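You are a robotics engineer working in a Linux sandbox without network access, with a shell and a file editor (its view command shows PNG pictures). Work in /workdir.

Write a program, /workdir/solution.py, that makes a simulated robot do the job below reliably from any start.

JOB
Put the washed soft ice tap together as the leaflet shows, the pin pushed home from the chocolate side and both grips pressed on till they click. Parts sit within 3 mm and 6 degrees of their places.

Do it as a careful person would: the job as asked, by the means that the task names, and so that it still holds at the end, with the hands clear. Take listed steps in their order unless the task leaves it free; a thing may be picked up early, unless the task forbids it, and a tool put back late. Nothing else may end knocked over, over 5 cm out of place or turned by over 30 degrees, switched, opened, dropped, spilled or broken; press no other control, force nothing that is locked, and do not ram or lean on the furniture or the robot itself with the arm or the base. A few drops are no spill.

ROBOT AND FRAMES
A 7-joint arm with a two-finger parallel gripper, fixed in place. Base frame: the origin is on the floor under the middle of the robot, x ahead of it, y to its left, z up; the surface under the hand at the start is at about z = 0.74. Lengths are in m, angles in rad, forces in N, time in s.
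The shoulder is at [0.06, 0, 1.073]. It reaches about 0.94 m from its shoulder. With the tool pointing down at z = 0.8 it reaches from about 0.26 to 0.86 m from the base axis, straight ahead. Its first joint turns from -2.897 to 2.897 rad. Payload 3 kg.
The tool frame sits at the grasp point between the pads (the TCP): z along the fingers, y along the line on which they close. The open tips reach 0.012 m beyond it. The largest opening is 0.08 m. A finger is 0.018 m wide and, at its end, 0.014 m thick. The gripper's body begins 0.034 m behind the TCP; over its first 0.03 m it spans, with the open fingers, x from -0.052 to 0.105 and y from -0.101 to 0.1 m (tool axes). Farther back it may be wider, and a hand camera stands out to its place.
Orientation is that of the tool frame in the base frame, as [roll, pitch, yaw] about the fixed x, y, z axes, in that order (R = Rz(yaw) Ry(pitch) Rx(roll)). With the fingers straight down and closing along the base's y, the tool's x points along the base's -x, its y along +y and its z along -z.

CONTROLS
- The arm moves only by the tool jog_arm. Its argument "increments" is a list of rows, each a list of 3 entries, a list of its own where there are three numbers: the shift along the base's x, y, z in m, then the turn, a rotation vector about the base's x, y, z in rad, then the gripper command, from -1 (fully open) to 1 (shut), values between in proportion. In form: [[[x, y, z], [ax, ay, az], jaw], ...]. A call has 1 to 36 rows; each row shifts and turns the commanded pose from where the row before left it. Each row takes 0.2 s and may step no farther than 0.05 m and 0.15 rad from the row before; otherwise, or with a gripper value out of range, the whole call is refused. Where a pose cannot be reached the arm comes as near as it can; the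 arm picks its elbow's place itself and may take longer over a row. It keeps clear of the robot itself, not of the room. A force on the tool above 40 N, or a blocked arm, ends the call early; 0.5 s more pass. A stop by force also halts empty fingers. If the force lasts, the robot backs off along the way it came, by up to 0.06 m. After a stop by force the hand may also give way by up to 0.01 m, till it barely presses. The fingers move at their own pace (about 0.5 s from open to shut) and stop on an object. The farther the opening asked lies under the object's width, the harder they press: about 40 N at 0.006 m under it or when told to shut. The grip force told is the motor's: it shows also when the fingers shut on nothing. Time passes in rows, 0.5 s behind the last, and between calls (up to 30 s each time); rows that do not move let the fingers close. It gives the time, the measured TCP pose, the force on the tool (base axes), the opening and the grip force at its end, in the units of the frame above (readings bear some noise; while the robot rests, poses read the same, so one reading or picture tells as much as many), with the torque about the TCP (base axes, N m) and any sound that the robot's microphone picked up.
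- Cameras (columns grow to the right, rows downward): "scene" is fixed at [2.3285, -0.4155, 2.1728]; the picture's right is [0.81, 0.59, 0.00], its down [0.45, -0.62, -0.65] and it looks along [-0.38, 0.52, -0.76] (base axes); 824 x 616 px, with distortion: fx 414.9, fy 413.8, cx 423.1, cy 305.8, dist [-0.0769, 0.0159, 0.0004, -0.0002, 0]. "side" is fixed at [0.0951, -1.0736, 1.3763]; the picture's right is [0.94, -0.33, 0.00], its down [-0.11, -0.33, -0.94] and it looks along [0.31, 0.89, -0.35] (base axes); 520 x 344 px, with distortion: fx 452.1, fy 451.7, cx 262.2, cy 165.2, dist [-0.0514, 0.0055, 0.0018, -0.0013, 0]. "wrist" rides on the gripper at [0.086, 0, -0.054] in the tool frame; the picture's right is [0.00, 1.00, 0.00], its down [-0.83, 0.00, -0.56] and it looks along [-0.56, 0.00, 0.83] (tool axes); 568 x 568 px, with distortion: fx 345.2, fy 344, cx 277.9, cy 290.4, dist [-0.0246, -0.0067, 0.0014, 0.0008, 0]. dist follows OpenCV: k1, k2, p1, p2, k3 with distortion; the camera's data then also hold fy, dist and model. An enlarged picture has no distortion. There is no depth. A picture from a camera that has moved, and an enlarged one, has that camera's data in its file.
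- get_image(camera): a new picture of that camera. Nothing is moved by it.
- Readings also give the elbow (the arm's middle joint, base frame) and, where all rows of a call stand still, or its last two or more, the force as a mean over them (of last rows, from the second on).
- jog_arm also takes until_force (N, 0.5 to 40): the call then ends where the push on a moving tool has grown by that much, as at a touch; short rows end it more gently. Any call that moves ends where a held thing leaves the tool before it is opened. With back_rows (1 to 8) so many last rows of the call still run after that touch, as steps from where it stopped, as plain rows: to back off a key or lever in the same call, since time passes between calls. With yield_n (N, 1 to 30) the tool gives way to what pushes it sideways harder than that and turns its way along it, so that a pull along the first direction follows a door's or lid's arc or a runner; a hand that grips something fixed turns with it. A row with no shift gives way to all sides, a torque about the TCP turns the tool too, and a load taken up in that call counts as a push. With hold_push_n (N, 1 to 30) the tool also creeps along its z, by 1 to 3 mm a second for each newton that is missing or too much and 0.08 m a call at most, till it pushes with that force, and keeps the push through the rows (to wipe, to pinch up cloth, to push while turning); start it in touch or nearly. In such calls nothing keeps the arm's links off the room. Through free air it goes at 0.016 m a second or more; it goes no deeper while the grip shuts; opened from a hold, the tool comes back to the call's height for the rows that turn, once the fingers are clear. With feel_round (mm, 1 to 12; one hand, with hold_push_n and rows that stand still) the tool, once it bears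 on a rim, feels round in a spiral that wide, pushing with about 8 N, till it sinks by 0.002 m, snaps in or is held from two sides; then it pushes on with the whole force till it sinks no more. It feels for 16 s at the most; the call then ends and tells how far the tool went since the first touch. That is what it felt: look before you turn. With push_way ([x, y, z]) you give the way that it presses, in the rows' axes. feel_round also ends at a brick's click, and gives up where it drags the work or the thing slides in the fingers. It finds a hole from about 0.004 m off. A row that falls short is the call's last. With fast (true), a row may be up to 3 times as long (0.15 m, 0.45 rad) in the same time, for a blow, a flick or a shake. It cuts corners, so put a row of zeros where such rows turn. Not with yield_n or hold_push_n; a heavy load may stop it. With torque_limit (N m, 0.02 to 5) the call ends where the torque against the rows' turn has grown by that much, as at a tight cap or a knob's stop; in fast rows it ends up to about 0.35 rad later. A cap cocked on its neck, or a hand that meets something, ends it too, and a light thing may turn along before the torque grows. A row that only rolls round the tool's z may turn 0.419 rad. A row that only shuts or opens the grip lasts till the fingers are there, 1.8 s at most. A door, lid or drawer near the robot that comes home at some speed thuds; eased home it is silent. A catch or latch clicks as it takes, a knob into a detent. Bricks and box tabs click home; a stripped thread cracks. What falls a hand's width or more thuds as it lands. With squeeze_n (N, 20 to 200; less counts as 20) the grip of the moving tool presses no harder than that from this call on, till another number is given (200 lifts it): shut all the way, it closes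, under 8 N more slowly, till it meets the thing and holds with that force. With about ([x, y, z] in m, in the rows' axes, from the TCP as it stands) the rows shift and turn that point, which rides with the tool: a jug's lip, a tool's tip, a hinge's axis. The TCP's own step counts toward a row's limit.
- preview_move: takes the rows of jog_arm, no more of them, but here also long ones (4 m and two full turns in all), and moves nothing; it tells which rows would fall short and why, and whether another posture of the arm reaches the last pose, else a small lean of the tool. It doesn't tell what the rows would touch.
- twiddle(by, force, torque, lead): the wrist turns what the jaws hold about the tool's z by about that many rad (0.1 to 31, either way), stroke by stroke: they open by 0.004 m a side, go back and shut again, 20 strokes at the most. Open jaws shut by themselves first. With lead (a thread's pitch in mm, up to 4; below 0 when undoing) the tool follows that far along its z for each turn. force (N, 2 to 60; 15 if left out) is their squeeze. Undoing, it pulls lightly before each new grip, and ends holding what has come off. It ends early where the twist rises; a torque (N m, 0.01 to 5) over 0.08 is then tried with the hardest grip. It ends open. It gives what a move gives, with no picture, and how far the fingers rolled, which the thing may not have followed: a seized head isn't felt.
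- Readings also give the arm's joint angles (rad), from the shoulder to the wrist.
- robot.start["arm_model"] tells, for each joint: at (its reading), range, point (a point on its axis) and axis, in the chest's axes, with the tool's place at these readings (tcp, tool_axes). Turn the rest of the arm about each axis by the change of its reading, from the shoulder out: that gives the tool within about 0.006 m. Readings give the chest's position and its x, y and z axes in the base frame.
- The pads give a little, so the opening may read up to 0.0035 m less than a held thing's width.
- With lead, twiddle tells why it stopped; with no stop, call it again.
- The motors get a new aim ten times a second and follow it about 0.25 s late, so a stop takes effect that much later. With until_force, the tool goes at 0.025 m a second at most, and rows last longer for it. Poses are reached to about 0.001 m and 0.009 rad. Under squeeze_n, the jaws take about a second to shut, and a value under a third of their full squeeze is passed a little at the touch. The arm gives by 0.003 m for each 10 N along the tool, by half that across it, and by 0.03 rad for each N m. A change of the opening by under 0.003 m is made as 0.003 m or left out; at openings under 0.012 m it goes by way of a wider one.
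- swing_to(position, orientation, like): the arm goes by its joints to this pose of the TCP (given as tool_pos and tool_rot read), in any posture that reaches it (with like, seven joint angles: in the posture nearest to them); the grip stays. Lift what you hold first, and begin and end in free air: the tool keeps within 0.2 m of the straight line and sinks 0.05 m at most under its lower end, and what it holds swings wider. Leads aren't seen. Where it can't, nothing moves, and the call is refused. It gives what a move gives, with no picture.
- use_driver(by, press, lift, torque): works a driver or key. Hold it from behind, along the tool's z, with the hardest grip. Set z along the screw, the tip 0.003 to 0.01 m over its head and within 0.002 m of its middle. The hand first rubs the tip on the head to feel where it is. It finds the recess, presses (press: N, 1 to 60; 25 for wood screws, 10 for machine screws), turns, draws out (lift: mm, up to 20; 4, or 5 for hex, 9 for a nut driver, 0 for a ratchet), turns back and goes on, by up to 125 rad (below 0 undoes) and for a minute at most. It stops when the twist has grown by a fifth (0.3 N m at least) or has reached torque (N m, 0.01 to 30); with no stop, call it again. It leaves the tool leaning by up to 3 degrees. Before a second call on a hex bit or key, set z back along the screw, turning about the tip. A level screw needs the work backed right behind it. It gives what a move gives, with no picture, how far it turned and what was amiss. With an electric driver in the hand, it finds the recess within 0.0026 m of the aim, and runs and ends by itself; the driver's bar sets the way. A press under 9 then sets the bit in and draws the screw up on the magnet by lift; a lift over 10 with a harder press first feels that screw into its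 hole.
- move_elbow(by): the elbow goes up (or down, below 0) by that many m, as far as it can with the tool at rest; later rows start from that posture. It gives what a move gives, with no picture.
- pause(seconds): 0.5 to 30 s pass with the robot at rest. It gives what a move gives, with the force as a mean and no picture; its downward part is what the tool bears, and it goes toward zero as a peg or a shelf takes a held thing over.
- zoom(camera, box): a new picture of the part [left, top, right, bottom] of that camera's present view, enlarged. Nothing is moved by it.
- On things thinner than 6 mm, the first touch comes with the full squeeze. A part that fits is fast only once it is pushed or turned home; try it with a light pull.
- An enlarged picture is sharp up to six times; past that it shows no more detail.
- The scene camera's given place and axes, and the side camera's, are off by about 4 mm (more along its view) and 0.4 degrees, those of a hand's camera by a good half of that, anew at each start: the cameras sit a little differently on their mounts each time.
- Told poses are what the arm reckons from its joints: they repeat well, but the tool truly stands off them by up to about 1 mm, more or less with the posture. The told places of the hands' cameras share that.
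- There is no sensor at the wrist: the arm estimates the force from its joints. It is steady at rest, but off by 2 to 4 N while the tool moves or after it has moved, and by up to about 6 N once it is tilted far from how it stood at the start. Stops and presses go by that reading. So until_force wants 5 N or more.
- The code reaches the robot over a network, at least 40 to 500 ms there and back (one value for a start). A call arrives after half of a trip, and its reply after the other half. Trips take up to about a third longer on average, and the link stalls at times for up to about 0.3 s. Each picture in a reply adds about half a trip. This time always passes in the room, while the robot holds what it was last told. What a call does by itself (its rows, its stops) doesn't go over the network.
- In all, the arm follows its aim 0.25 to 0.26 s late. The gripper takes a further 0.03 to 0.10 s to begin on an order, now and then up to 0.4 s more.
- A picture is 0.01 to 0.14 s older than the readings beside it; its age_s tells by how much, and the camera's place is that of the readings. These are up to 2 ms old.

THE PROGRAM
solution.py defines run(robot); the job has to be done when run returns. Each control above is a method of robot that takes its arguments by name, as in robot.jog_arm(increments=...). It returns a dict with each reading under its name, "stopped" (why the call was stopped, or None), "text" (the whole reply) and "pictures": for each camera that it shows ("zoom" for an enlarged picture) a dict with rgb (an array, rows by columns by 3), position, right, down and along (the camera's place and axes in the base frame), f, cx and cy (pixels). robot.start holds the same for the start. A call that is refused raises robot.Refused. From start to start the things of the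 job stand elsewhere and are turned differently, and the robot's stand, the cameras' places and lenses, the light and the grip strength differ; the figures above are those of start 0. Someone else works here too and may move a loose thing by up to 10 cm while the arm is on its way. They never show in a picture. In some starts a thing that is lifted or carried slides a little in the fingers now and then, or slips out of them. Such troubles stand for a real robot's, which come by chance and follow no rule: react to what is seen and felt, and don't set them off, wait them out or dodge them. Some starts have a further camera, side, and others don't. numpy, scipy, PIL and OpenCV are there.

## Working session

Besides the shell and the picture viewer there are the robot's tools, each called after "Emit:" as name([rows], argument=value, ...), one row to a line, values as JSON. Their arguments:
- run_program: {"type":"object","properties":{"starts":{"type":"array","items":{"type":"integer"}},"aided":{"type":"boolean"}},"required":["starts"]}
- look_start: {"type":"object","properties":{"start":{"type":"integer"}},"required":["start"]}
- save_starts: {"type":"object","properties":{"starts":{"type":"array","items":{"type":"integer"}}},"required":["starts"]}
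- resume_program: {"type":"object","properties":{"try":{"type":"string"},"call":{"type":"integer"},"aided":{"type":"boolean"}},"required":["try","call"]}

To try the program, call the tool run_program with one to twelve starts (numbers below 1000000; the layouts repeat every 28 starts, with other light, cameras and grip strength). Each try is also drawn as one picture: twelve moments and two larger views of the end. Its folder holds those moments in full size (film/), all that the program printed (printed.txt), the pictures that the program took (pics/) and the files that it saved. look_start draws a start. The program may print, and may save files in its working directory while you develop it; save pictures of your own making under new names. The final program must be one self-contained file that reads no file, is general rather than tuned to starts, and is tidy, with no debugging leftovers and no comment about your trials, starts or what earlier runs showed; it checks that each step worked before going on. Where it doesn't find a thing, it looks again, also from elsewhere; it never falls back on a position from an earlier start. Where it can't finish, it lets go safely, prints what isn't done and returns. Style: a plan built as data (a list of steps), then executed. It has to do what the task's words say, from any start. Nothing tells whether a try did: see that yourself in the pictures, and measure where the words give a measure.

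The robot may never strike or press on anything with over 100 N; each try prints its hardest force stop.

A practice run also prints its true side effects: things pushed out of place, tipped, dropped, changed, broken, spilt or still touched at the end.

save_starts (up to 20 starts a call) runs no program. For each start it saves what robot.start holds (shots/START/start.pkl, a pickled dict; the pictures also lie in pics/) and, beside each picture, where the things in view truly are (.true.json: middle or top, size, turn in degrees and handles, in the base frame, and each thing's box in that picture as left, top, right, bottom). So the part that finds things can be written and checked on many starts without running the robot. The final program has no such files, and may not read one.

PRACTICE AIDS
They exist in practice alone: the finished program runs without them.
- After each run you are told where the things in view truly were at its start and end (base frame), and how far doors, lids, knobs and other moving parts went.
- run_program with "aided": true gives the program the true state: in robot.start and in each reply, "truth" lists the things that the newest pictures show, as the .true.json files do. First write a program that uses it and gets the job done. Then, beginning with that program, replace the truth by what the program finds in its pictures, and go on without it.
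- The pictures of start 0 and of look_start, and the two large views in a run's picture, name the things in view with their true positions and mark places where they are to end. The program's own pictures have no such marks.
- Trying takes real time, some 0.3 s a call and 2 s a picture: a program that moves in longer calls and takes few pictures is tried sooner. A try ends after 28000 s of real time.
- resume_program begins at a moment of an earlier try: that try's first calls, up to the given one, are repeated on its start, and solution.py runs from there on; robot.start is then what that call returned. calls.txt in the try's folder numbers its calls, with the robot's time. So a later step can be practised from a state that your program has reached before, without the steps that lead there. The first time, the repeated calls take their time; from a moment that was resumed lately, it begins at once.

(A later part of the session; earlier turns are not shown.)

```bash
cd /workdir; cat src/a_geom.py src/b_model.py src/c_parts.py
```

```text
import itertools
from contextlib import suppress
from dataclasses import dataclass, replace
from functools import cached_property, lru_cache

import cv2
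import numpy as np
from scipy import ndimage
from scipy.spatial import ConvexHull, cKDTree
from scipy.spatial.transform import Rotation

# ---------------------------------------------------------------- geometry

MM = 0.001
X, Y, Z = np.eye(3)


def unit(v):
    v = np.asarray(v, float)
    return v / np.maximum(np.linalg.norm(v, axis=-1, keepdims=True), 1e-12)


def turn(vector):
    return Rotation.from_rotvec(vector).as_matrix()


def turn_vector(matrix):
    return Rotation.from_matrix(matrix).as_rotvec()


def cross_matrix(vector):
    return np.cross(np.eye(3), vector)


def angle(a, b):
    return np.arccos(np.clip(np.sum(unit(a) * unit(b), -1), -1, 1))


def pose(rotation=np.eye(3), place=(0, 0, 0)):
    matrix = np.eye(4)
    matrix[:3, :3], matrix[:3, 3] = rotation, place
    return matrix


def shift(vector):
    return pose(place=vector)


def spin(axis, degrees):
    return pose(turn(np.asarray(axis) * np.radians(degrees)))


def inverse(matrix):
    return np.linalg.inv(matrix)


def apply(matrix, points):
    return np.asarray(points) @ matrix[:3, :3].T + matrix[:3, 3]


def apply_each(matrices, points):
    """The points as each of the poses carries them."""
    return points @ matrices[:, :3, :3].transpose(0, 2, 1) + matrices[:, None, :3, 3]


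def frame(z, y, place):
    """The pose with this z axis whose y axis comes nearest to the given one."""
    z = unit(z)
    x = unit(np.cross(y, z))
    return pose(np.column_stack([x, np.cross(z, x), z]), place)


def heading(radians):
    return np.array([np.cos(radians), np.sin(radians), 0.0])


def nudge(matrix, step):
    """Shift a pose by step[:3] and turn it about its own origin by step[3:], in the outer axes."""
    return pose(turn(step[3:]) @ matrix[:3, :3], matrix[:3, 3] + step[:3])


def difference(to, start):
    """The step with which nudge takes start to the other pose."""
    return np.r_[to[:3, 3] - start[:3, 3], turn_vector(to[:3, :3] @ start[:3, :3].T)]


def between(start, end, count):
    """So many evenly spaced poses after start, up to end."""
    step = difference(end, start)
    return [nudge(start, step * k / count) for k in range(1, count + 1)]


class Kinematics:
    """Forward and inverse kinematics of the arm, for many postures at once."""

    REST = np.array([0.0, 0.0, 0.0, 2.0, 0.0, 1.1, -0.8])

    def __init__(self, start):
        model = start["arm_model"]
        chest = pose(np.array(start["chest axes"]).T, start["chest position"])
        self.zero = np.array(model["at"])
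        self.low, self.high = np.array(model["range"]).T
        self.points = apply(chest, model["point"])
        self.axes = unit(np.array(model["axis"]) @ chest[:3, :3].T)
        axes = np.array(model["tool_axes"])
        self.tool = chest @ frame(axes[2], axes[1], model["tcp"])
        self.shoulder = self.points[1]
        self.cross = [cross_matrix(axis) for axis in self.axes]
        wrist = apply(inverse(self.tool), self.points[5])
        self.flange, self.wrist_offset = wrist * Z, np.linalg.norm(wrist[:2])
        self.length = np.linalg.norm(self.points[[1, 5]] - self.points[3], axis=1).sum()

    def forward(self, joints):
        """Tool poses, and for each joint a point on its axis and the axis."""
        change = np.atleast_2d(joints) - self.zero
        count = len(change)
        rotation, place = np.tile(np.eye(3), (count, 1, 1)), np.zeros((count, 3))
        points, axes = np.empty((count, 7, 3)), np.empty((count, 7, 3))
        for j, cross in enumerate(self.cross):
            points[:, j], axes[:, j] = rotation @ self.points[j] + place, rotation @ self.axes[j]
            by = change[:, j, None, None]
            rotation = rotation @ (np.eye(3) + np.sin(by) * cross + (1 - np.cos(by)) * (cross @ cross))
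            place = points[:, j] - rotation @ self.points[j]
        tools = np.tile(np.eye(4), (count, 1, 1))
        tools[:, :3, :3] = rotation @ self.tool[:3, :3]
        tools[:, :3, 3] = rotation @ self.tool[:3, 3] + place
        return tools, points, axes

    def within_reach(self, tools):
        """Whether the stretched arm is long enough for these tool poses."""
        way = self.shoulder - apply_each(tools, self.flange[None])[:, 0]
        along = np.sum(way * tools[:, :3, 2], 1)
        return np.hypot(along, np.sqrt(np.sum(way * way, 1) - along ** 2) - self.wrist_offset) < self.length

    def margin(self, joints):
        """How far the postures keep from the joints' ends and from a stretched elbow, in rad."""
        ends = np.minimum(joints - self.low, self.high - joints).min(-1)
        return np.minimum(ends, joints[..., 3] - 0.5)

    def solve(self, targets, seeds, settle=0.0, rounds=30):
        """Postures near the seeds that reach the targets; settle draws them away from the joints' ends."""
        targets, joints = np.asarray(targets), np.array(seeds, float)
        middle, half = (self.high + self.low) / 2, (self.high - self.low) / 2
        for k in range(rounds + 1):
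            tools, points, axes = self.forward(joints)
            twist = turn_vector(targets[:, :3, :3] @ tools[:, :3, :3].transpose(0, 2, 1))
            error = np.concatenate([targets[:, :3, 3] - tools[:, :3, 3], 0.3 * twist], 1)
            if k == rounds:
                return joints, np.linalg.norm(error, axis=1) < 0.5 * MM
            jacobian = np.concatenate([np.cross(axes, tools[:, None, :3, 3] - points), 0.3 * axes], 2)
            wish = -((joints - middle) / half) ** 7 * 3
            wish[:, 2] -= 0.5 * joints[:, 2]
            wish = np.clip(wish, -0.6, 0.6) * (settle if k < rounds - 8 else 0.0)
            error -= np.einsum("nji,nj->ni", jacobian, wish)
            normal = jacobian.transpose(0, 2, 1) @ jacobian + 2e-4 * np.eye(6)
            step = (jacobian @ np.linalg.solve(normal, error[..., None]))[..., 0] + wish
            step *= np.minimum(1, 0.5 / np.abs(step).max(1, keepdims=True).clip(1e-9))
            joints = np.clip(joints + step, self.low + 0.01, self.high - 0.01)

    def postures(self, targets):
        """For each target the handiest elbow-up posture, and its margin (below 0: out of reach)."""
        targets = np.asarray(targets)
        wrist = targets[:, :3, 3] - 0.2 * targets[:, :3, 2] - self.shoulder
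        bearing = np.arctan2(wrist[:, 1], wrist[:, 0])
        best, best_margin = np.zeros((len(targets), 7)), np.full(len(targets), -1.0)
        for wrist_roll, wrist_bend in ((0.0, 1.1), (1.3, 1.0), (-1.3, 1.0)):
            todo = np.flatnonzero((best_margin < 0.25) & self.within_reach(targets))
            if not len(todo):
                break
            seeds = np.tile(self.REST, (len(todo), 1))
            seeds[:, 0], seeds[:, 4], seeds[:, 5] = bearing[todo], wrist_roll, wrist_bend
            tools = self.forward(seeds)[0]
            wanted = targets[todo, :3, 0]
            seeds[:, 6] += np.arctan2(np.sum(wanted * tools[:, :3, 1], 1), np.sum(wanted * tools[:, :3, 0], 1))
            seeds[:, 6] = seeds[:, 6].clip(self.low[6] + 0.2, self.high[6] - 0.2)
            joints, reached = self.solve(targets[todo], seeds, settle=0.5)
            margin = np.where(reached & (np.abs(joints[:, 2]) < 1.1), self.margin(joints), -1.0)
            better = margin > best_margin[todo] + 0.03
            best[todo[better]], best_margin[todo[better]] = joints[better], margin[better]
        return best, best_margin


# ---------------------------------------------------------------- shapes

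WHITE, STEEL, YELLOW, BROWN, BLACK, RED, BLUE, WOOD, PAPER, PLAIN = range(10)


class Solid:
    """A convex piece of one colour: its corners, its bounding planes and points along its edges."""

    def __init__(self, points, colour):
        points = np.asarray(points, float) * MM
        hull = ConvexHull(points)
        self.colour = colour
        self.corners = points[hull.vertices]
        self.triangles, self.normals = points[hull.simplices], hull.equations[:, :3]
        self.planes = hull.equations[np.unique(hull.equations.round(5), axis=0, return_index=True)[1]]
        self.middle = (self.corners.min(0) + self.corners.max(0)) / 2
        self.radius = np.linalg.norm(self.corners - self.middle, axis=1).max()
        spacing = np.clip(self.radius / 20, 1.0 * MM, 4 * MM)
        edges = []
        for face, neighbours in enumerate(hull.neighbors):
            for corner, other in enumerate(neighbours):
                first, second = self.normals[[face, other]]
                if other > face and first @ second < 0.9999:
                    a, b = points[np.delete(hull.simplices[face], corner)]
                    kind = CREASE if first @ second < 0.8 else SMOOTH
                    edges.append(edge_samples(a, b, first, second, kind, colour, spacing))
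        self.edges = np.vstack(edges)

    def surface(self, spacing):
        """Evenly strewn points on the faces, as rows of place, normal and colour."""
        a, b, c = self.triangles.transpose(1, 0, 2)
        areas = np.cumsum(np.linalg.norm(np.cross(b - a, c - a), axis=1) / 2)
        k = np.arange(int(areas[-1] / spacing ** 2)) + 0.5
        face = np.searchsorted(areas, k * spacing ** 2)
        u, v = (k * 0.7548777) % 1, (k * 0.5698403) % 1
        u, v = np.where(u + v > 1, 1 - u, u)[:, None], np.where(u + v > 1, 1 - v, v)[:, None]
        points = a[face] + u * (b - a)[face] + v * (c - a)[face]
        return np.column_stack([points, self.normals[face], np.full(len(k), self.colour)])

    def hides(self, eye, points):
        """Which of the points lie behind this piece or inside it, seen from the eye."""
        rays, way = points - eye, self.middle - eye
        near = way @ way - (rays @ way) ** 2 / np.sum(rays * rays, 1) < self.radius ** 2
        hidden = np.zeros(len(points), bool)
        if near.any():
            slope = rays[near] @ self.planes[:, :3].T
            slope[np.abs(slope) < 1e-12] = 1e-12
            cut = -(self.planes[:, :3] @ eye + self.planes[:, 3] + 0.08 * MM) / slope
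            enter, leave = np.where(slope < 0, cut, 0).max(1), np.where(slope > 0, cut, 1).min(1)
            hidden[near] = np.maximum(enter, 0) < np.minimum(leave, 1)
        return hidden

    def distance(self, points):
        """A lower bound of the points' distance from the piece; below 0 inside it."""
        return (self.planes[:, :3] @ points.T + self.planes[:, 3:]).max(0)


SMOOTH, CREASE, PAINTED = range(3)


def edge_samples(a, b, first, second, kind, colour, spacing=1.2 * MM):
    """Rows of a point on an edge, its way, the two faces' normals, its kind and its colour.

    For a painted line the second normal is the way out of the paint.
    """
    count = max(1, round(np.linalg.norm(b - a) / spacing))
    points = a + np.outer((np.arange(count) + 0.5) / count, b - a)
    return np.hstack([points, np.tile(np.r_[unit(b - a), first, second, kind, colour], (count, 1))])


def ring(radius, height, sides=40):
    t = np.arange(sides) * 2 * np.pi / sides
    return np.column_stack([radius * np.cos(t), radius * np.sin(t), np.full(sides, float(height))])


def along_x(points):
    return np.asarray(points)[:, [2, 0, 1]]


def lathe(profile, sides=40):
    """The points of a body turned about z, from (radius, height) pairs."""
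    return np.vstack([ring(radius, height, sides) for radius, height in profile])


def box(xs, ys, zs):
    return np.array(list(itertools.product(xs, ys, zs)), float)


def rounded_box(xs, ys, zs, radius):
    inner = box(*[(low + radius, high - radius) for low, high in (xs, ys, zs)])
    ball = lathe([(np.cos(t), np.sin(t)) for t in np.radians([-90, -60, -30, 0, 30, 60, 90])], 12)
    return (inner[:, None] + radius * ball).reshape(-1, 3)


def mark(outline, colour, normal=None, out=None):
    """The border of a patch on a flat face with this normal, or of a band round a barrel that ends this way."""
    outline = np.asarray(outline, float) * MM
    rows = []
    for a, b in zip(outline, np.roll(outline, -1, 0)):
        radial = unit((a + b) / 2 - outline.mean(0))
        rows.append(edge_samples(a, b, *((radial, out) if normal is None else (normal, radial)), PAINTED, colour))
    return np.vstack(rows)


class Shape:
    """A thing's model: convex pieces, the lines that a camera sees on them, and points on their skin.

    Patches recolour the skin inside them; rough pieces only hide things and stand in the way.
    """

    def __init__(self, solids, marks=(), patches=(), rough=(), spacing=2.5, dots=220):
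        self.solids = [*solids, *rough]
        self.corners = np.vstack([solid.corners for solid in self.solids])
        self.middle = (self.corners.min(0) + self.corners.max(0)) / 2
        self.radius = np.linalg.norm(self.corners - self.middle, axis=1).max()
        self.edges = np.vstack([*(solid.edges[self.bare(solid, solid.edges)] for solid in solids), *marks])
        skins = [solid.surface(spacing * MM) for solid in self.solids]
        skin = np.vstack([skin[self.bare(solid, skin)] for solid, skin in zip(self.solids, skins)])
        for patch in patches:
            skin[patch.distance(skin[:, :3]) < 0, 6] = patch.colour
        self.dots = skin[np.linspace(0, len(skin) - 1, dots).astype(int)]
        self.mean_outline = len(skin) * (spacing * MM) ** 2 / 4
        creases = [solid.edges[solid.edges[:, 12] == CREASE, :3] for solid in self.solids]
        cloud = np.vstack([*creases, skin[:, :3]])
        self.cloud = cloud[np.unique((cloud / (1.4 * spacing * MM)).round(), axis=0, return_index=True)[1]]

    def bare(self, solid, rows):
        """Which of a piece's points lie in no other piece."""
        outside = [other.distance(rows[:, :3]) > 0.05 * MM for other in self.solids if other is not solid]
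        return np.all(outside, 0) if outside else np.ones(len(rows), bool)

    def distance(self, points):
        return np.min([solid.distance(points) for solid in self.solids], 0)

    def hides(self, at, eye, points):
        local = inverse(at)
        eye, points = apply(local, eye), apply(local, points)
        return np.any([solid.hides(eye, points) for solid in self.solids], 0)

    def shown(self, at, eye, points, blockers):
        free = ~self.hides(at, eye, points)
        for shape, place in blockers:
            free[free] = ~shape.hides(place, eye, points[free])
        return free

    def lines(self, at, eye, blockers=()):
        """The edge points that show from the eye: places, ways, the way out of their colour, that colour."""
        sight = unit(apply(inverse(at), eye) - self.edges[:, :3])
        first, second = np.sum(self.edges[:, 6:9] * sight, 1), np.sum(self.edges[:, 9:12] * sight, 1)
        kind = self.edges[:, 12]
        painted = (kind == PAINTED) & (first > 0.25)
        outline = (kind != PAINTED) & (first * second < 0)
        shows = painted | outline | ((kind == CREASE) & (np.minimum(first, second) > 0.15))
        shows[shows] = self.shown(at, eye, apply(at, self.edges[shows, :3]), blockers)
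        edges = self.edges[shows]
        out = edges[:, 9:12] * (painted | outline)[shows, None] + edges[:, 6:9] * outline[shows, None]
        return apply(at, edges[:, :3]), edges[:, 3:6] @ at[:3, :3].T, out @ at[:3, :3].T, edges[:, 13].astype(int)


# ---------------------------------------------------------------- the things on the table (sizes in mm)

PLATE_TOP, DECK, BORE_FLOOR = 12.5, 98, 48
PIVOT_Y, PIVOT_Z = -21.5, 109.1
BORE_X, BORE_Y = 28, 12.5
BLOCK_HALF = 52
BOARD_TOP = 10
STEM_TOP = 57


def valve_shape():
    """Origin under the foot, z toward the head."""
    return Shape([Solid(lathe([(9.5, 0), (12, 3), (12, 49.7)]), WHITE),
                  Solid(lathe([(5, 48), (5, 68)], 24), WHITE),
                  Solid(lathe([(12, 66), (12, 77), (11, 78)]), WHITE)],
                 [mark(ring(12.05, height), RED, out=way * Z)
                  for height, way in ((8.2, -1), (10.3, 1), (36.2, -1), (38.3, 1))])


def lever_shape(colour):
    """Origin in the hub, x along the pin, y toward the fork, z along the stem."""
    prong = ((5.6, 27), (9, 27), (9, 43), (7.7, 43), (5.6, 38))
    return Shape([Solid(along_x(lathe([(11, -9), (11, 9)])), colour),
                  Solid(rounded_box((-7, 7), (-6, 6), (5, STEM_TOP), 1.7), colour),
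                  Solid(box((-9, 9), (5, 28.3), (-10.8, 0)), colour),
                  *[Solid([(side * x, y, z) for x, y in prong for z in (-10.8, 0)], colour) for side in (-1, 1)],
                  Solid(lathe([(3.5, 55), (3.5, 64.8), (2.4, 67)], 24), STEEL)],
                 [mark(along_x(ring(4.9, side * 9)), PLAIN, side * X) for side in (-1, 1)])


def pin_shape():
    """Origin under the head, z toward the tip."""
    return Shape([Solid(lathe([(8, -20), (9, -19), (9, -1), (8, 0)]), RED),
                  Solid(lathe([(3, -1), (3, 102), (1.2, 109)], 24), STEEL)], spacing=2)


def grip_shape():
    """Origin in the mouth of the hole, z toward the dome."""
    return Shape([Solid(lathe([(10.4, 0), (11.8, 11.7), (12.3, 18.5), (11, 25), (3.6, 27.6)]), BLACK)],
                 [mark(ring(5.3, 0), PLAIN, -Z)], spacing=2)


def block_shape():
    """Origin under the plate's middle, x toward the chocolate side, y toward the back."""
    front = -37.5
    solids = [Solid(box((-BLOCK_HALF, BLOCK_HALF), (front, 35.4), (38.6, DECK)), WHITE)]
    marks, patches = [], []
    pivot = np.array([0, PIVOT_Y, PIVOT_Z])
    for low, high in ((-BLOCK_HALF, -37.7), (-18.3, 18.3), (37.7, BLOCK_HALF)):
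        solids.append(Solid(along_x(lathe([(11, low), (11, high)])) + pivot, WHITE))
        solids.append(Solid(box((low, high), (PIVOT_Y - 8.8, PIVOT_Y + 8.8), (DECK - 0.1, PIVOT_Z - 6)), WHITE))
        marks += [mark(along_x(ring(4.85, x)) + pivot, PLAIN, way) for x, way in ((low, -X), (high, X))]
    for side, colour in ((-1, YELLOW), (1, BROWN)):
        bore = np.array([side * BORE_X, BORE_Y, DECK])
        marks.append(mark(ring(12.4, 0) + bore, PLAIN, Z))
        patches.append(Solid(lathe([(12.4, -1), (12.4, 1)], 16) + bore, BLACK))
        label = [(side * x, front, z) for x, z in ((5, 61.8), (49, 61.8), (49, 84), (5, 84))]
        marks.append(mark(label, colour, -Y))
        patches.append(Solid(box((side * 5, side * 49), (front - 1, front + 1), (61.8, 84)), colour))
    solids.append(Solid(box((-35.8, 35.8), (35.4, 47), (PLATE_TOP, 91.9)), STEEL))
    return Shape(solids, marks, patches, [Solid(box((-85, 85), (-65, 65), (0, PLATE_TOP)), STEEL)],
                 spacing=4, dots=900)


def valve_board_shape():
    seats = [Solid(lathe([(17, 5), (17, 22)], 24) + (x, 35, 0), BLUE) for x in (-35, 35)]
    pegs = [Solid(lathe([(3, 5), (3, 15)], 8) + (x, -35, 0), BLUE) for x in (-35, 35)]
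    return Shape([Solid(box((-75, 75), (-75, 75), (0, BOARD_TOP)), BLUE), *seats, *pegs],
                 [mark(ring(12.7, 22) + (x, 35, 0), PLAIN, Z) for x in (-35, 35)], spacing=5, dots=700)


def lever_board_shape():
    cradles = [Solid(box((x - 4, x + 4), (-62, -28), (5, 24)), BLUE) for x in (-35, 43)]
    return Shape([Solid(box((-85, 85), (-75, 75), (0, BOARD_TOP)), BLUE), *cradles], spacing=5, dots=700)


def leaflet_shape():
    """Origin under the middle of the stand, whose printed face looks along -y."""
    return Shape([Solid([(x, y, z) for x in (-210, 210) for y, z in ((-96.5, 0), (96.5, 0), (38, 265))], PAPER)],
                 spacing=9, dots=900)


def finger_pieces(side, opening, grown=0.0):
    """One finger in the tool's frame: the tip with the pad, and the shank that leans outward from it."""
    def piece(sections):
        return [(x * (half + grown), side * (opening / 2 / MM + y), z)
                for z, half, inner, outer in sections for x in (-1, 1) for y in (inner - grown, outer + grown)]
    return [piece([(11.5 + grown, 9, 0, 14), (-8 - grown, 9.5, 0, 15)]),
            piece([(-8, 9.5, 3, 15), (-24, 10.5, 11, 26), (-40, 10.5, 2, 26)])]


@lru_cache(maxsize=None)
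def fingers_shape(opening):
    """What the hand's camera sees of the hand, a little enlarged."""
    pieces = [piece for side in (-1, 1) for piece in finger_pieces(side, opening, 0.8)]
    pieces.append(box((-21, 21), (-102, 102), (-60, -33)))
    return Shape([Solid(piece, PLAIN) for piece in pieces], spacing=20)


@dataclass(frozen=True, eq=False)
class Kind:
    """A sort of thing: its model, the colour that it is found by, and whether it is turned about its z."""
    name: str
    shape: Shape
    colour: int
    turned: bool = False

    def nearest(self, target, at):
        """The pose that looks like the target and takes the least turn from the given one."""
        return frame(target[:3, 2], at[:3, 1], target[:3, 3]) if self.turned else target


@dataclass(eq=False)
class Thing:
    kind: Kind
    at: np.ndarray

    @property
    def middle(self):
        return apply(self.at, self.kind.shape.middle)


LEAFLET = Kind("leaflet", leaflet_shape(), PAPER)
BLOCK = Kind("tap block", block_shape(), WHITE)
LEVER_BOARD = Kind("lever board", lever_board_shape(), BLUE)
VALVE_BOARD = Kind("valve board", valve_board_shape(), BLUE)
VALVE = Kind("valve", valve_shape(), WHITE, turned=True)
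VANILLA = Kind("vanilla lever", lever_shape(YELLOW), YELLOW)
CHOCOLATE = Kind("chocolate lever", lever_shape(BROWN), BROWN)
PIN = Kind("pin", pin_shape(), RED, turned=True)
GRIP = Kind("grip", grip_shape(), BLACK, turned=True)
FIXTURES = (LEAFLET, BLOCK, LEVER_BOARD, VALVE_BOARD)
LEVERS = (VANILLA, CHOCOLATE)
PARTS = (VALVE, VALVE, *LEVERS, PIN, GRIP, GRIP)
```

```bash
cd /workdir; cat src/d_fit.py src/d_search.py src/d_spot.py
```

```text
# ---------------------------------------------------------------- pictures and model fitting


class View:
    """A picture without distortion, with the camera's pose as told and as calibrated."""

    def __init__(self, picture, tint=(0.2, 0.33)):
        self.rgb = np.ascontiguousarray(picture["rgb"])
        self.f, self.centre = picture["f"], np.array([picture["cx"], picture["cy"]])
        if "dist" in picture:
            lens = np.array([[self.f, 0, self.centre[0]], [0, picture["fy"], self.centre[1]], [0, 0, 1]])
            ideal = np.array([[self.f, 0, self.centre[0]], [0, self.f, self.centre[1]], [0, 0, 1]])
            maps = cv2.initUndistortRectifyMap(lens, np.array(picture["dist"], float), None, ideal,
                                               self.rgb.shape[1::-1], cv2.CV_32FC1)
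            self.rgb = cv2.remap(self.rgb, *maps, cv2.INTER_LINEAR, borderMode=cv2.BORDER_REPLICATE)
        self.pose = self.told = frame(picture["along"], picture["down"], picture["position"])
        self.size = np.array(self.rgb.shape[1::-1])
        self.blockers = []
        self.tint = tint
        self.smooth = {}

    @property
    def eye(self):
        return self.pose[:3, 3]

    def depth(self, points):
        return (points - self.eye) @ self.pose[:3, 2]

    def project(self, points):
        local = (np.asarray(points) - self.eye) @ self.pose[:3, :3]
        return self.centre + self.f * local[..., :2] / np.maximum(local[..., 2:], 1e-3)

    def contains(self, pixels, border=2):
        return np.all((pixels >= border) & (pixels <= self.size - 1 - border), -1)

    def rays(self, pixels):
        flat = (np.asarray(pixels) - self.centre) / self.f
        return np.concatenate([flat, np.ones_like(flat[..., :1])], -1) @ self.pose[:3, :3].T

    def on_level(self, pixels, height):
        rays = self.rays(pixels)
        return self.eye + rays * ((height - self.eye[2]) / np.minimum(rays[..., 2:], -1e-3))

    def tones(self, blur):
        """The picture on a scale that shows edges in the dark as well, smoothed."""
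        blur = max(0.8, round(blur * 2) / 2)
        if blur not in self.smooth:
            self.smooth[blur] = cv2.GaussianBlur(np.log(self.rgb.astype(np.float32) + 25), (0, 0), blur)
        return self.smooth[blur]

    @cached_property
    def hues(self):
        """Per pixel: red over green, green over blue, and brightness against the whole picture, as logs."""
        red, green, blue = np.log(cv2.GaussianBlur(self.rgb.astype(np.float32), (0, 0), 0.8) + 4).transpose(2, 0, 1)
        return red - green, green - blue, green - np.percentile(green, 65)

    @cached_property
    def colours(self):
        """For each colour, how well each pixel has it, from 0 to 1. Hues count from that of the table."""
        warm, rich, light = self.hues[0] - self.tint[0], self.hues[1] - self.tint[1], self.hues[2]
        maps = np.zeros((PLAIN + 1, *light.shape), np.float32)
        maps[BLUE] = ramp(warm, -0.28, -0.42) * ramp(rich, -0.25, -0.4)
        maps[RED] = ramp(warm, 0.65, 0.95) * ramp(light + warm, -1.0, -0.6)
        maps[YELLOW] = ramp(rich - 2.5 * np.maximum(warm, 0), 0.15, 0.35) * ramp(warm, -0.35, -0.2) * ramp(light, -1.6, -1.1)
        maps[BROWN] = ramp(warm - 0.25 * np.maximum(rich, 0), 0.1, 0.22) * ramp(light, -0.2, -0.5) * (1 - maps[RED])
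        maps[BLACK] = ramp(light + 0.5 * maps[BLUE], -0.55, -0.9) * ramp(warm, 0.4, 0.2)
        maps[BLACK] *= 1 - ramp(warm, -0.4, -0.6) * ramp(rich, -0.25, -0.1)
        pale = ramp(rich + warm, -0.12, -0.24) * (1 - maps[BLUE]) * ramp(warm, -0.6, -0.45)
        maps[WHITE] = np.maximum(pale * ramp(light, -1.1, -0.7), maps[RED])
        maps[STEEL] = np.maximum(pale, 0.5 * maps[BLACK])
        maps[PAPER] = cv2.medianBlur(pale.astype(np.float32), 5)
        maps[WOOD] = ramp(np.abs(warm), 0.11, 0.07) * ramp(np.abs(rich), 0.18, 0.12) * ramp(light, -0.55, -0.4)
        return maps

    def cover(self, solids, at, grown):
        """The pixels that these pieces cover, with a border of so many m."""
        covered = np.zeros(self.size[::-1], np.uint8)
        for solid in solids:
            corners = apply(at, solid.corners)
            depth = self.depth(corners) - 0.01
            ahead, behind = corners[depth > 0, None], corners[depth <= 0]
            if len(ahead):
                cuts = ahead + (behind - ahead) * (depth[depth > 0, None] / (depth[depth > 0, None] - depth[depth <= 0]))[..., None]
                outline = cv2.convexHull(self.project(np.vstack([ahead[:, 0], *cuts])).clip(-3e4, 3e4).astype(np.int32))
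                cv2.fillConvexPoly(covered, outline, 1)
                border = int(min(2 * grown * self.f / max(depth.mean(), 0.03), 100))
                cv2.polylines(covered, [outline], True, 1, border + 1)
        return covered > 0


def ramp(values, none, full):
    return np.clip((values - none) / (full - none), 0, 1)


def sample(image, pixels):
    pixels = pixels.astype(np.float32)
    return cv2.remap(image, pixels[..., 0], pixels[..., 1], cv2.INTER_LINEAR, borderMode=cv2.BORDER_REPLICATE)


@dataclass
class Match:
    """Model edge points in one view, and how far across the edge the picture has each, in m."""
    points: np.ndarray
    across: np.ndarray
    offset: np.ndarray
    weight: np.ndarray


def match_edges(view, shape, at, reach, blockers=()):
    """Search the picture for the model's edges, so far to either side of them."""
    points, ways, out, colours = shape.lines(at, view.eye, [*view.blockers, *blockers])
    pixels = view.project(points)
    tangent = view.project(points + 0.1 * MM * ways) - pixels
    scale = view.f / np.maximum(view.depth(points), 0.01)
    keep = view.contains(pixels, 4) & (np.linalg.norm(tangent, axis=1) > 0.03 * MM * scale)
    if keep.sum() < 8:
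        return None
    points, pixels, tangent, scale = points[keep], pixels[keep], unit(tangent[keep]), scale[keep]
    out, colours = view.project(points + 0.1 * MM * out[keep]) - pixels, colours[keep]
    normal = tangent[:, ::-1] * (1, -1)
    normal *= np.where(np.sum(normal * out, 1) < 0, -1, 1)[:, None]
    span = max(reach * np.median(scale), 3.0)
    stride = max(span / 14, 0.7)
    steps = np.arange(-int(span / stride) - 2, int(span / stride) + 3) * stride
    image = view.tones(0.8 * stride)
    line = pixels[:, None] + steps[:, None] * normal[:, None]
    side = max(1.5, 0.35 * MM * np.median(scale))
    profile = sum(sample(image, line + k * side * tangent[:, None]) for k in (-1, 0, 1)) / 3
    slope = np.linalg.norm(profile[:, 2:] - profile[:, :-2], axis=2)
    before, here, after, steps = slope[:, :-2], slope[:, 1:-1], slope[:, 2:], steps[2:-2]
    peaks = (here >= before) & (here > after)
    merit = peaks * np.sqrt(np.minimum(here, 0.5)) * np.exp(-0.5 * (steps / (0.7 * span)) ** 2)
    beside = max(0.7 * MM * np.median(scale), 2.0) * normal[:, None]
    for colour in set(colours) - {PLAIN}:
        rows = (colours == colour) & out.any(1)
        if rows.any():
            inner, outer = (sample(view.colours[colour], line[rows, 2:-2] + k * beside[rows]) for k in (-1, 1))
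            merit[rows] *= 0.35 + np.maximum(inner - outer, -0.25)
    pick = np.arange(len(points)), merit.argmax(1)
    bend = np.minimum(before[pick] - 2 * here[pick] + after[pick], -1e-6)
    found = steps[pick[1]] + stride * np.clip(0.5 * (before[pick] - after[pick]) / bend, -0.5, 0.5)
    weight = peaks[pick] * np.clip((here[pick] - 0.015) / 0.06, 0, 1)
    slant = np.sum(normal * (pixels - view.centre), 1) / view.f
    across = np.column_stack([normal, -slant]) @ view.pose[:3, :3].T
    return Match(points, across, found / scale, weight)


def robust(residual, width):
    return np.clip(1 - (residual / width) ** 2, 0, 1) ** 2


def motion_rows(match, about):
    """How the matched points' offsets change as the thing shifts and turns about a point."""
    return np.hstack([match.across, np.cross(match.points - about, match.across)])


def spring(places=(10, 10, 10), degrees=(20, 20, 20), axes=np.eye(3)):
    """The stiffness that stands for a pose known within so many mm and degrees, along the given axes."""
    both = np.kron(np.eye(2), axes)
    return both @ np.diag(np.r_[np.array(places) * MM, np.radians(degrees)] ** -2.0) @ both.T


FREE = spring()
ON_THE_TABLE = spring((15, 15, 0.01), (0.01, 0.01, 10))


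def fit(views, shape, at, reaches, stiffness=FREE, about=None, blockers=()):
    """The pose near the given one that lays the model's edges on those of the pictures.

    The edges are sought within each of the reaches (mm) in turn; a spring holds the pose at a point.
    """
    pivot = shift(shape.middle if about is None else apply(inverse(at), about))
    first = now = at @ pivot
    for reach in np.array(reaches) * MM:
        matches = [match_edges(view, shape, now @ inverse(pivot), reach, blockers) for view in views]
        matches = [match for match in matches if match is not None]
        if not matches:
            break
        rows = np.vstack([motion_rows(match, now[:3, 3]) for match in matches])
        offset = np.concatenate([match.offset for match in matches])
        weight = np.concatenate([match.weight * 30 / max(len(match.weight), 300) for match in matches])
        weight /= max(0.35 * reach, 0.15 * MM) ** 2
        step, pull = np.zeros(6), stiffness @ difference(first, now)
        for width in (1.5, 1.0, 0.7, 0.5):
            trust = weight * robust(offset - rows @ step, max(width * reach, 0.25 * MM))
            step = np.linalg.solve(rows.T @ (rows * trust[:, None]) + stiffness, rows.T @ (trust * offset) + pull)
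        now = nudge(now, step)
    return now @ inverse(pivot)


def agreement(views, shape, at, tolerance=0.5, blockers=()):
    """The share of the model's edges that the pictures show within so many mm."""
    matches = [match_edges(view, shape, at, 2.5 * tolerance * MM, blockers) for view in views]
    hits = [match.weight * robust(match.offset, 2 * tolerance * MM) for match in matches if match is not None]
    return float(np.concatenate(hits).mean()) if hits else 0.0


def best_fit(views, shape, starts, reaches, stiffness=FREE, about=None, blockers=(), enough=1.0):
    """Of the fits from these starts, the one that agrees best, or the first that agrees well enough; and how well."""
    best = (None, 0.0)
    for start in starts:
        at = fit(views, shape, start, reaches, stiffness, about, blockers)
        quality = agreement(views, shape, at, max(0.5, 0.6 * reaches[-1]), blockers)
        if best[0] is None or quality > best[1]:
            best = (at, quality)
        if quality > enough:
            break
    return best


def calibrate(views, shape, at):
    """An upright thing's pose and a correction of the camera's pose in its own frame, from fits in single views; or None."""
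    centred = at @ shift(shape.middle)
    normal, right = np.zeros((12, 12)), np.zeros(12)
    normal[6:, 6:] = np.diag(np.r_[[2 * MM] * 3, [0.004] * 3] ** -2.0)
    normal[3, 3] = normal[4, 4] = 0.001 ** -2
    right[3:5] = normal[3, 3] * np.cross(at[:3, 2], Z)[:2]
    used = 0
    for view in views:
        sideways = [view.pose[:3, :2] @ (x, y) for x in (0, 5 * MM, -5 * MM) for y in (0, 5 * MM, -5 * MM)]
        seen, quality = best_fit([view], shape, [shift(step) @ at for step in sideways], (6, 4, 3, 2, 1.2, 0.7, 0.4),
                                 spring((6, 6, 6), (0.4, 0.4, 1.2)), enough=0.7)
        if quality < 0.45:
            continue
        match = match_edges(view, shape, seen, 0.6 * MM)
        rows = motion_rows(match, centred[:3, 3])
        spread = np.linalg.inv(rows.T @ (rows * match.weight[:, None]) / (1.5 * MM) ** 2 + FREE)
        weight = np.linalg.inv(spread + np.diag(np.r_[[0.3 * MM] * 3, [0.001] * 3] ** 2))
        axes = view.pose[:3, :3]
        effect = np.block([[np.eye(3), np.zeros((3, 3)), -axes, cross_matrix(centred[:3, 3] - view.eye) @ axes],
                           [np.zeros((3, 3)), np.eye(3), np.zeros((3, 3)), -axes]])
        normal += effect.T @ weight @ effect
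        right += effect.T @ weight @ difference(seen @ shift(shape.middle), centred)
        used += 1
    if used < 3:
        return None
    step = np.linalg.solve(normal, right)
    return nudge(centred, step[:6]) @ shift(-shape.middle), nudge(np.eye(4), step[6:])


# ---------------------------------------------------------------- searching pictures by colour


def evidence(view, known):
    """Per colour and pixel: 1 where it shows, -2 on bare ground, 0 on the fingers, known things and the picture's rim."""
    unknown = np.ones(view.size[::-1], bool)
    for shape, at in [*view.blockers, *known]:
        unknown &= ~view.cover(shape.solids, at, 1.5 * MM)
    unknown[[0, -1]] = unknown[:, [0, -1]] = False
    ground = np.maximum(view.colours[WOOD], view.colours[BLUE])
    return (view.colours - (1 - view.colours) * (0.4 + 1.6 * ground)) * unknown


def colour_scores(views, maps, shape, poses, near):
    """How much of its own colours the shape covers at each of the poses; about 1 at best if it is near this place."""
    points = (apply_each(poses, shape.dots[:, :3]) - near).astype(np.float32)
    normals = (shape.dots[:, 3:6] @ poses[:, :3, :3].transpose(0, 2, 1)).astype(np.float32)
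    colours, total = shape.dots[:, 6].astype(int), 0
    for view, colour_map in zip(views, maps):
        sight = (view.eye - near).astype(np.float32) - points
        size = np.maximum(np.einsum("nki,nki->nk", normals, sight), 0) * np.einsum("nki,nki->nk", sight, sight) ** -1.5
        pixels = (view.project(points + near) + 0.5).clip(0, view.size - 1).astype(int)
        total += np.sum(size * colour_map[colours, pixels[..., 1], pixels[..., 0]], 1) * np.sum((view.eye - near) ** 2)
    return 4 * total / (len(colours) * len(views))


def pose_distances(shape, poses, other, turned):
    """How far a shape's points lie apart between each of the poses and another; turned shapes may spin."""
    marks = shape.middle + shape.radius * (np.array([Z, -Z]) if turned else np.vstack([np.eye(3), -np.eye(3)]))
    return np.linalg.norm(apply_each(poses, marks) - apply(other, marks), axis=2).max(1)


def distinct(shape, poses, scores, count, turned=False, apart=0.45):
    """The indices of the best poses that differ from one another."""
    scores, chosen = scores.copy(), []
    while len(chosen) < count and scores.max() > -np.inf:
        chosen.append(scores.argmax())
        scores[pose_distances(shape, poses, poses[chosen[-1]], turned) < apart * shape.radius] = -np.inf
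    return chosen


def colour_search(views, maps, shape, poses, keep):
    """Let the best of these poses slide and spin by ever smaller random steps; gives poses and scores, best first."""
    random, poses = np.random.default_rng(0), np.asarray(poses)
    sizes = np.array([0.1 * shape.radius, 0.1 * shape.radius, 0, 0, 0, 0.12])

    def stepped(parents, steps):
        moved = parents.copy()
        moved[:, :3, :3] = turn(steps[:, 3:]) @ moved[:, :3, :3]
        moved[:, :3, 3] += steps[:, :3]
        return moved

    near = np.median(poses[:, :3, 3], 0) + shape.middle
    for count, scales in ((3 * keep, (1, 1, 0.8, 0.8)), (keep, (0.8, 0.6, 0.6, 0.5, 0.4, 0.3, 0.2, 0.15)), (keep, ())):
        scores = colour_scores(views, maps, shape, poses, near)
        chosen = distinct(shape, poses, scores, count)
        poses, scores = poses[chosen], scores[chosen]
        for scale in scales:
            steps = random.normal(size=(len(poses), 30, 6)) * sizes * scale
            children = stepped(np.repeat(poses, 30, 0), steps.reshape(-1, 6))
            best = np.argsort(-colour_scores(views, maps, shape, children, near).reshape(-1, 30))[:, :5]
            poses = stepped(poses, np.take_along_axis(steps, best[..., None], 1).mean(1))
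    return poses, scores


def blobs(view, colour_map, level, thinnest):
    """Patches of a colour that are so many m thick at least: places on that level, areas in m², pixel masks."""
    scale = view.f / (view.eye[2] - level)
    size = max(2, round(thinnest * scale))
    mask = cv2.morphologyEx((colour_map > 0).astype(np.uint8), cv2.MORPH_OPEN, np.ones((size, size), np.uint8))
    count, labels, stats, centres = cv2.connectedComponentsWithStats(mask)
    places = view.on_level(centres, level)
    areas = stats[:, cv2.CC_STAT_AREA] * (view.depth(places) / view.f) ** 2
    return [(places[k], areas[k], labels == k) for k in 1 + np.argsort(-areas[1:])[:30]]


# ---------------------------------------------------------------- searching pictures by outline

SLANTS = 8


@lru_cache(maxsize=None)
def resting_poses(shape, turned):
    """The ways a part can rest over the origin, on the table, on a board or propped on an edge."""
    yaws = [spin(Z, yaw) for yaw in np.arange(0, 360, 2.5 if shape is PIN.shape else 7.5)]
    if shape is PIN.shape:
        ways = [(spin(X, 90), yaws, [13]), (spin(X, 93), yaws, [0, BOARD_TOP])]
    elif turned:
        ways = [(np.eye(4), yaws[:1], [0, BOARD_TOP]), (spin(X, 180), yaws[:1], [0, BOARD_TOP]),
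                (spin(X, 90), yaws, [0, BOARD_TOP]), (spin(X, 100), yaws, [0]), (spin(X, 80), yaws, [0])]
    else:
        ways = [(face, yaws, [0, BOARD_TOP]) for face in (np.eye(4), spin(Y, 92), spin(Y, -92), spin(X, 94))]
        ways += [(spin(heading(prop), 12) @ spin(Y, side), yaws, [0]) for side in (90, -90) for prop in (0, 1.57, 3.14, 4.71)]
    poses = []
    for face, turns, levels in ways:
        face = face @ shift(-shape.middle)
        lowest = apply(face, shape.corners)[:, 2].min()
        poses += [shift((level * MM - lowest) * Z) @ yaw @ face for yaw in turns for level in levels]
    return np.array(poses)


@lru_cache(maxsize=None)
def outline_from(shape, sight):
    """Some evenly picked edge points and their ways, as they show from this side of a shape."""
    points, ways = shape.lines(np.eye(4), shape.middle + 0.3 * unit(sight))[:2]
    picks = np.linspace(0, len(points) - 1, 56).astype(int)
    return np.stack([points[picks], ways[picks]])


def edge_maps(view, scale):
    """For each slant, how strong an edge of that slant is near each pixel; scale is in pixels to the m."""
    stride = max(1, round(0.45 * MM * scale))
    tones = view.tones(0.8 * stride)
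    right, down = (np.roll(tones, -stride, axis) - np.roll(tones, stride, axis) for axis in (1, 0))
    xx, xy, yy = (np.sum(a * b, 2) for a, b in ((right, right), (right, down), (down, down)))
    strength, slant = ramp(np.sqrt(xx + yy), 0.04, 0.22) ** 0.7, np.arctan2(2 * xy, xx - yy) / 2
    reach = 2 * round(1.2 * MM * scale) + 1
    maps = []
    for k in range(SLANTS):
        fitting = (strength * ramp(np.abs(np.cos(slant - k * np.pi / SLANTS)), 0.87, 0.97)).astype(np.float32)
        fitting = cv2.GaussianBlur(cv2.dilate(fitting, np.ones((reach, reach))), (0, 0), 0.8 * MM * scale)
        maps.append(fitting - 0.5 * cv2.blur(fitting, (4 * reach, 4 * reach)))
    maps = np.array(maps)
    maps[:, [0, -1]] = maps[:, :, [0, -1]] = 0.15
    for shape, at in view.blockers:
        maps[:, view.cover(shape.solids, at, 0.5 * MM)] = 0.25
    return maps


def outline_search(views, maps, kind, places, count):
    """The resting poses over these places, which lie near one another, whose outlines show best; and their scores."""
    centre = places.mean(0)
    poses, scores = shift(centre) @ resting_poses(kind.shape, kind.turned), 0
    for view, edges in zip(views, maps):
        sights = unit(np.einsum("nji,nj->ni", poses[:, :3, :3], view.eye - poses[:, :3, 3]))
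        lines = np.array([outline_from(kind.shape, tuple(sight)) for sight in np.rint(5 * sights).astype(int)])
        points, ways = (lines @ poses[:, None, :3, :3].transpose(0, 1, 3, 2)).transpose(1, 0, 2, 3)
        points = points + poses[:, None, :3, 3]
        along = view.project(points + MM * ways) - view.project(points)
        slants = np.rint(np.arctan2(along[..., 0], -along[..., 1]) / np.pi * SLANTS).astype(np.int32) % SLANTS
        seen = ((points - view.eye) @ view.pose[:3, :3]).astype(np.float32).transpose(2, 0, 1)
        moves = ((places - centre) @ view.pose[:3, :3]).astype(np.float32)
        layers, found = slants * np.int32(edges[0].size), []
        for move in moves:
            scale = np.float32(view.f) / np.maximum(seen[2] + move[2], 0.01)
            column, row = (((seen[k] + move[k]) * scale + np.float32(view.centre[k] + 0.5))
                           .clip(0, int(view.size[k]) - 1).astype(np.int32) for k in (0, 1))
            found.append(edges.ravel()[layers + row * np.int32(view.size[0]) + column].mean(1))
        scores = scores + np.array(found) / len(views)
    best = np.argsort(-scores, axis=None)[:count]
    place, rest = np.unravel_index(best, scores.shape)
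    poses = poses[rest]
    poses[:, :3, 3] += places[place] - centre
    return poses, scores[place, rest]


def grid(middle, reach, step):
    offsets = np.arange(-int(reach / step), int(reach / step) + 1) * step
    places = np.array(list(itertools.product(offsets, offsets, [0])))
    return middle + places[np.linalg.norm(places, axis=1) <= reach]


def recognise(views, kind, place, reach, floor, known):
    """The pose of a part that lies near a place, and how well the pictures bear it out."""
    shape, place = kind.shape, np.r_[place[:2], floor]
    edges = [edge_maps(view, view.f / view.depth(place + 0.02 * Z)) for view in views]
    poses, scores = outline_search(views, edges, kind, grid(place, reach, 3 * MM), 1500)
    scores = scores + 0.15 * colour_scores(views, [evidence(view, []) for view in views], shape, poses, place)
    poses = poses[distinct(shape, poses, scores, 10, kind.turned, 0.2)]
    return best_fit(views, shape, poses, (3, 2.2, 1.5, 1, 0.6), spring((4, 4, 2), (4, 4, 8)), blockers=known, enough=0.88)


def lever_flavour(views, at):
    """Which lever lies at this pose: the chocolate one is darker and redder than the table."""
    shape, browns = VANILLA.shape, []
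    points, normals = apply(at, shape.dots[:, :3]), shape.dots[:, 3:6] @ at[:3, :3].T
    for view in views:
        shows = shape.shown(at, view.eye, points, view.blockers) & (np.sum(normals * unit(view.eye - points), 1) > 0.4)
        browns += [*sample(view.hues[0] - view.tint[0] - 0.3 * view.hues[2], view.project(points)[None])[0, shows]]
    return CHOCOLATE if browns and np.median(browns) > 0.3 else VANILLA


def suggestions(views, kinds, places, known):
    """Rows of a score, a kind and a place where wide pictures seem to show such a part, best first."""
    probes = places + 15 * MM * Z
    shows, bare = [], np.zeros(len(places), bool)
    for view in views:
        ground = cv2.blur(np.maximum(view.colours[WOOD], view.colours[BLUE]), (9, 9))
        pixels = view.project(probes)
        shown = view.contains(pixels, 10)
        for shape, at in [*known, *view.blockers]:
            shown[shown] = ~shape.hides(at, view.eye, probes[shown])
        column, row = pixels[shown].astype(int).T
        bare[shown] |= cv2.erode(ground, np.ones((11, 11)))[row, column] > 0.6
        shows.append(shown)
    tiles = {}
    for place, shown in zip(places[~bare], np.transpose(shows)[~bare]):
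        if shown.any():
            tiles.setdefault(tuple(place[:2] // 0.05), []).append((place, shown))
    edges = [edge_maps(view, view.f / (view.eye[2] - places[0, 2])) for view in views]
    colours, found = [evidence(view, []) for view in views], []
    for kind in dict.fromkeys(kinds):
        middles, scores = [np.zeros((0, 3))], [[]]
        for tile in tiles.values():
            members, shown = map(np.array, zip(*tile))
            chosen = np.flatnonzero(shown.sum(0) >= 0.7 * shown.sum(0).max())
            seeing, their_edges, their_colours = ([items[k] for k in chosen] for items in (views, edges, colours))
            poses, outlines = outline_search(seeing, their_edges, kind, members, 40)
            tones = colour_scores(seeing, their_colours, kind.shape, poses, members[0])
            middles.append(apply_each(poses, kind.shape.middle[None])[:, 0])
            scores.append(outlines + 0.2 * np.minimum(tones, 0.6) - 0.03 * (len(chosen) == 1))
        middles, scores = np.vstack(middles), np.concatenate(scores)
        for _ in range(kinds.count(kind) + 2):
            if len(scores) and scores.max() > 0.3:
                found.append((scores.max(), kind, middles[scores.argmax()]))
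                scores[np.linalg.norm((middles - found[-1][2])[:, :2], axis=1) < 22 * MM] = 0
    return sorted(found, key=lambda row: -row[0])
```

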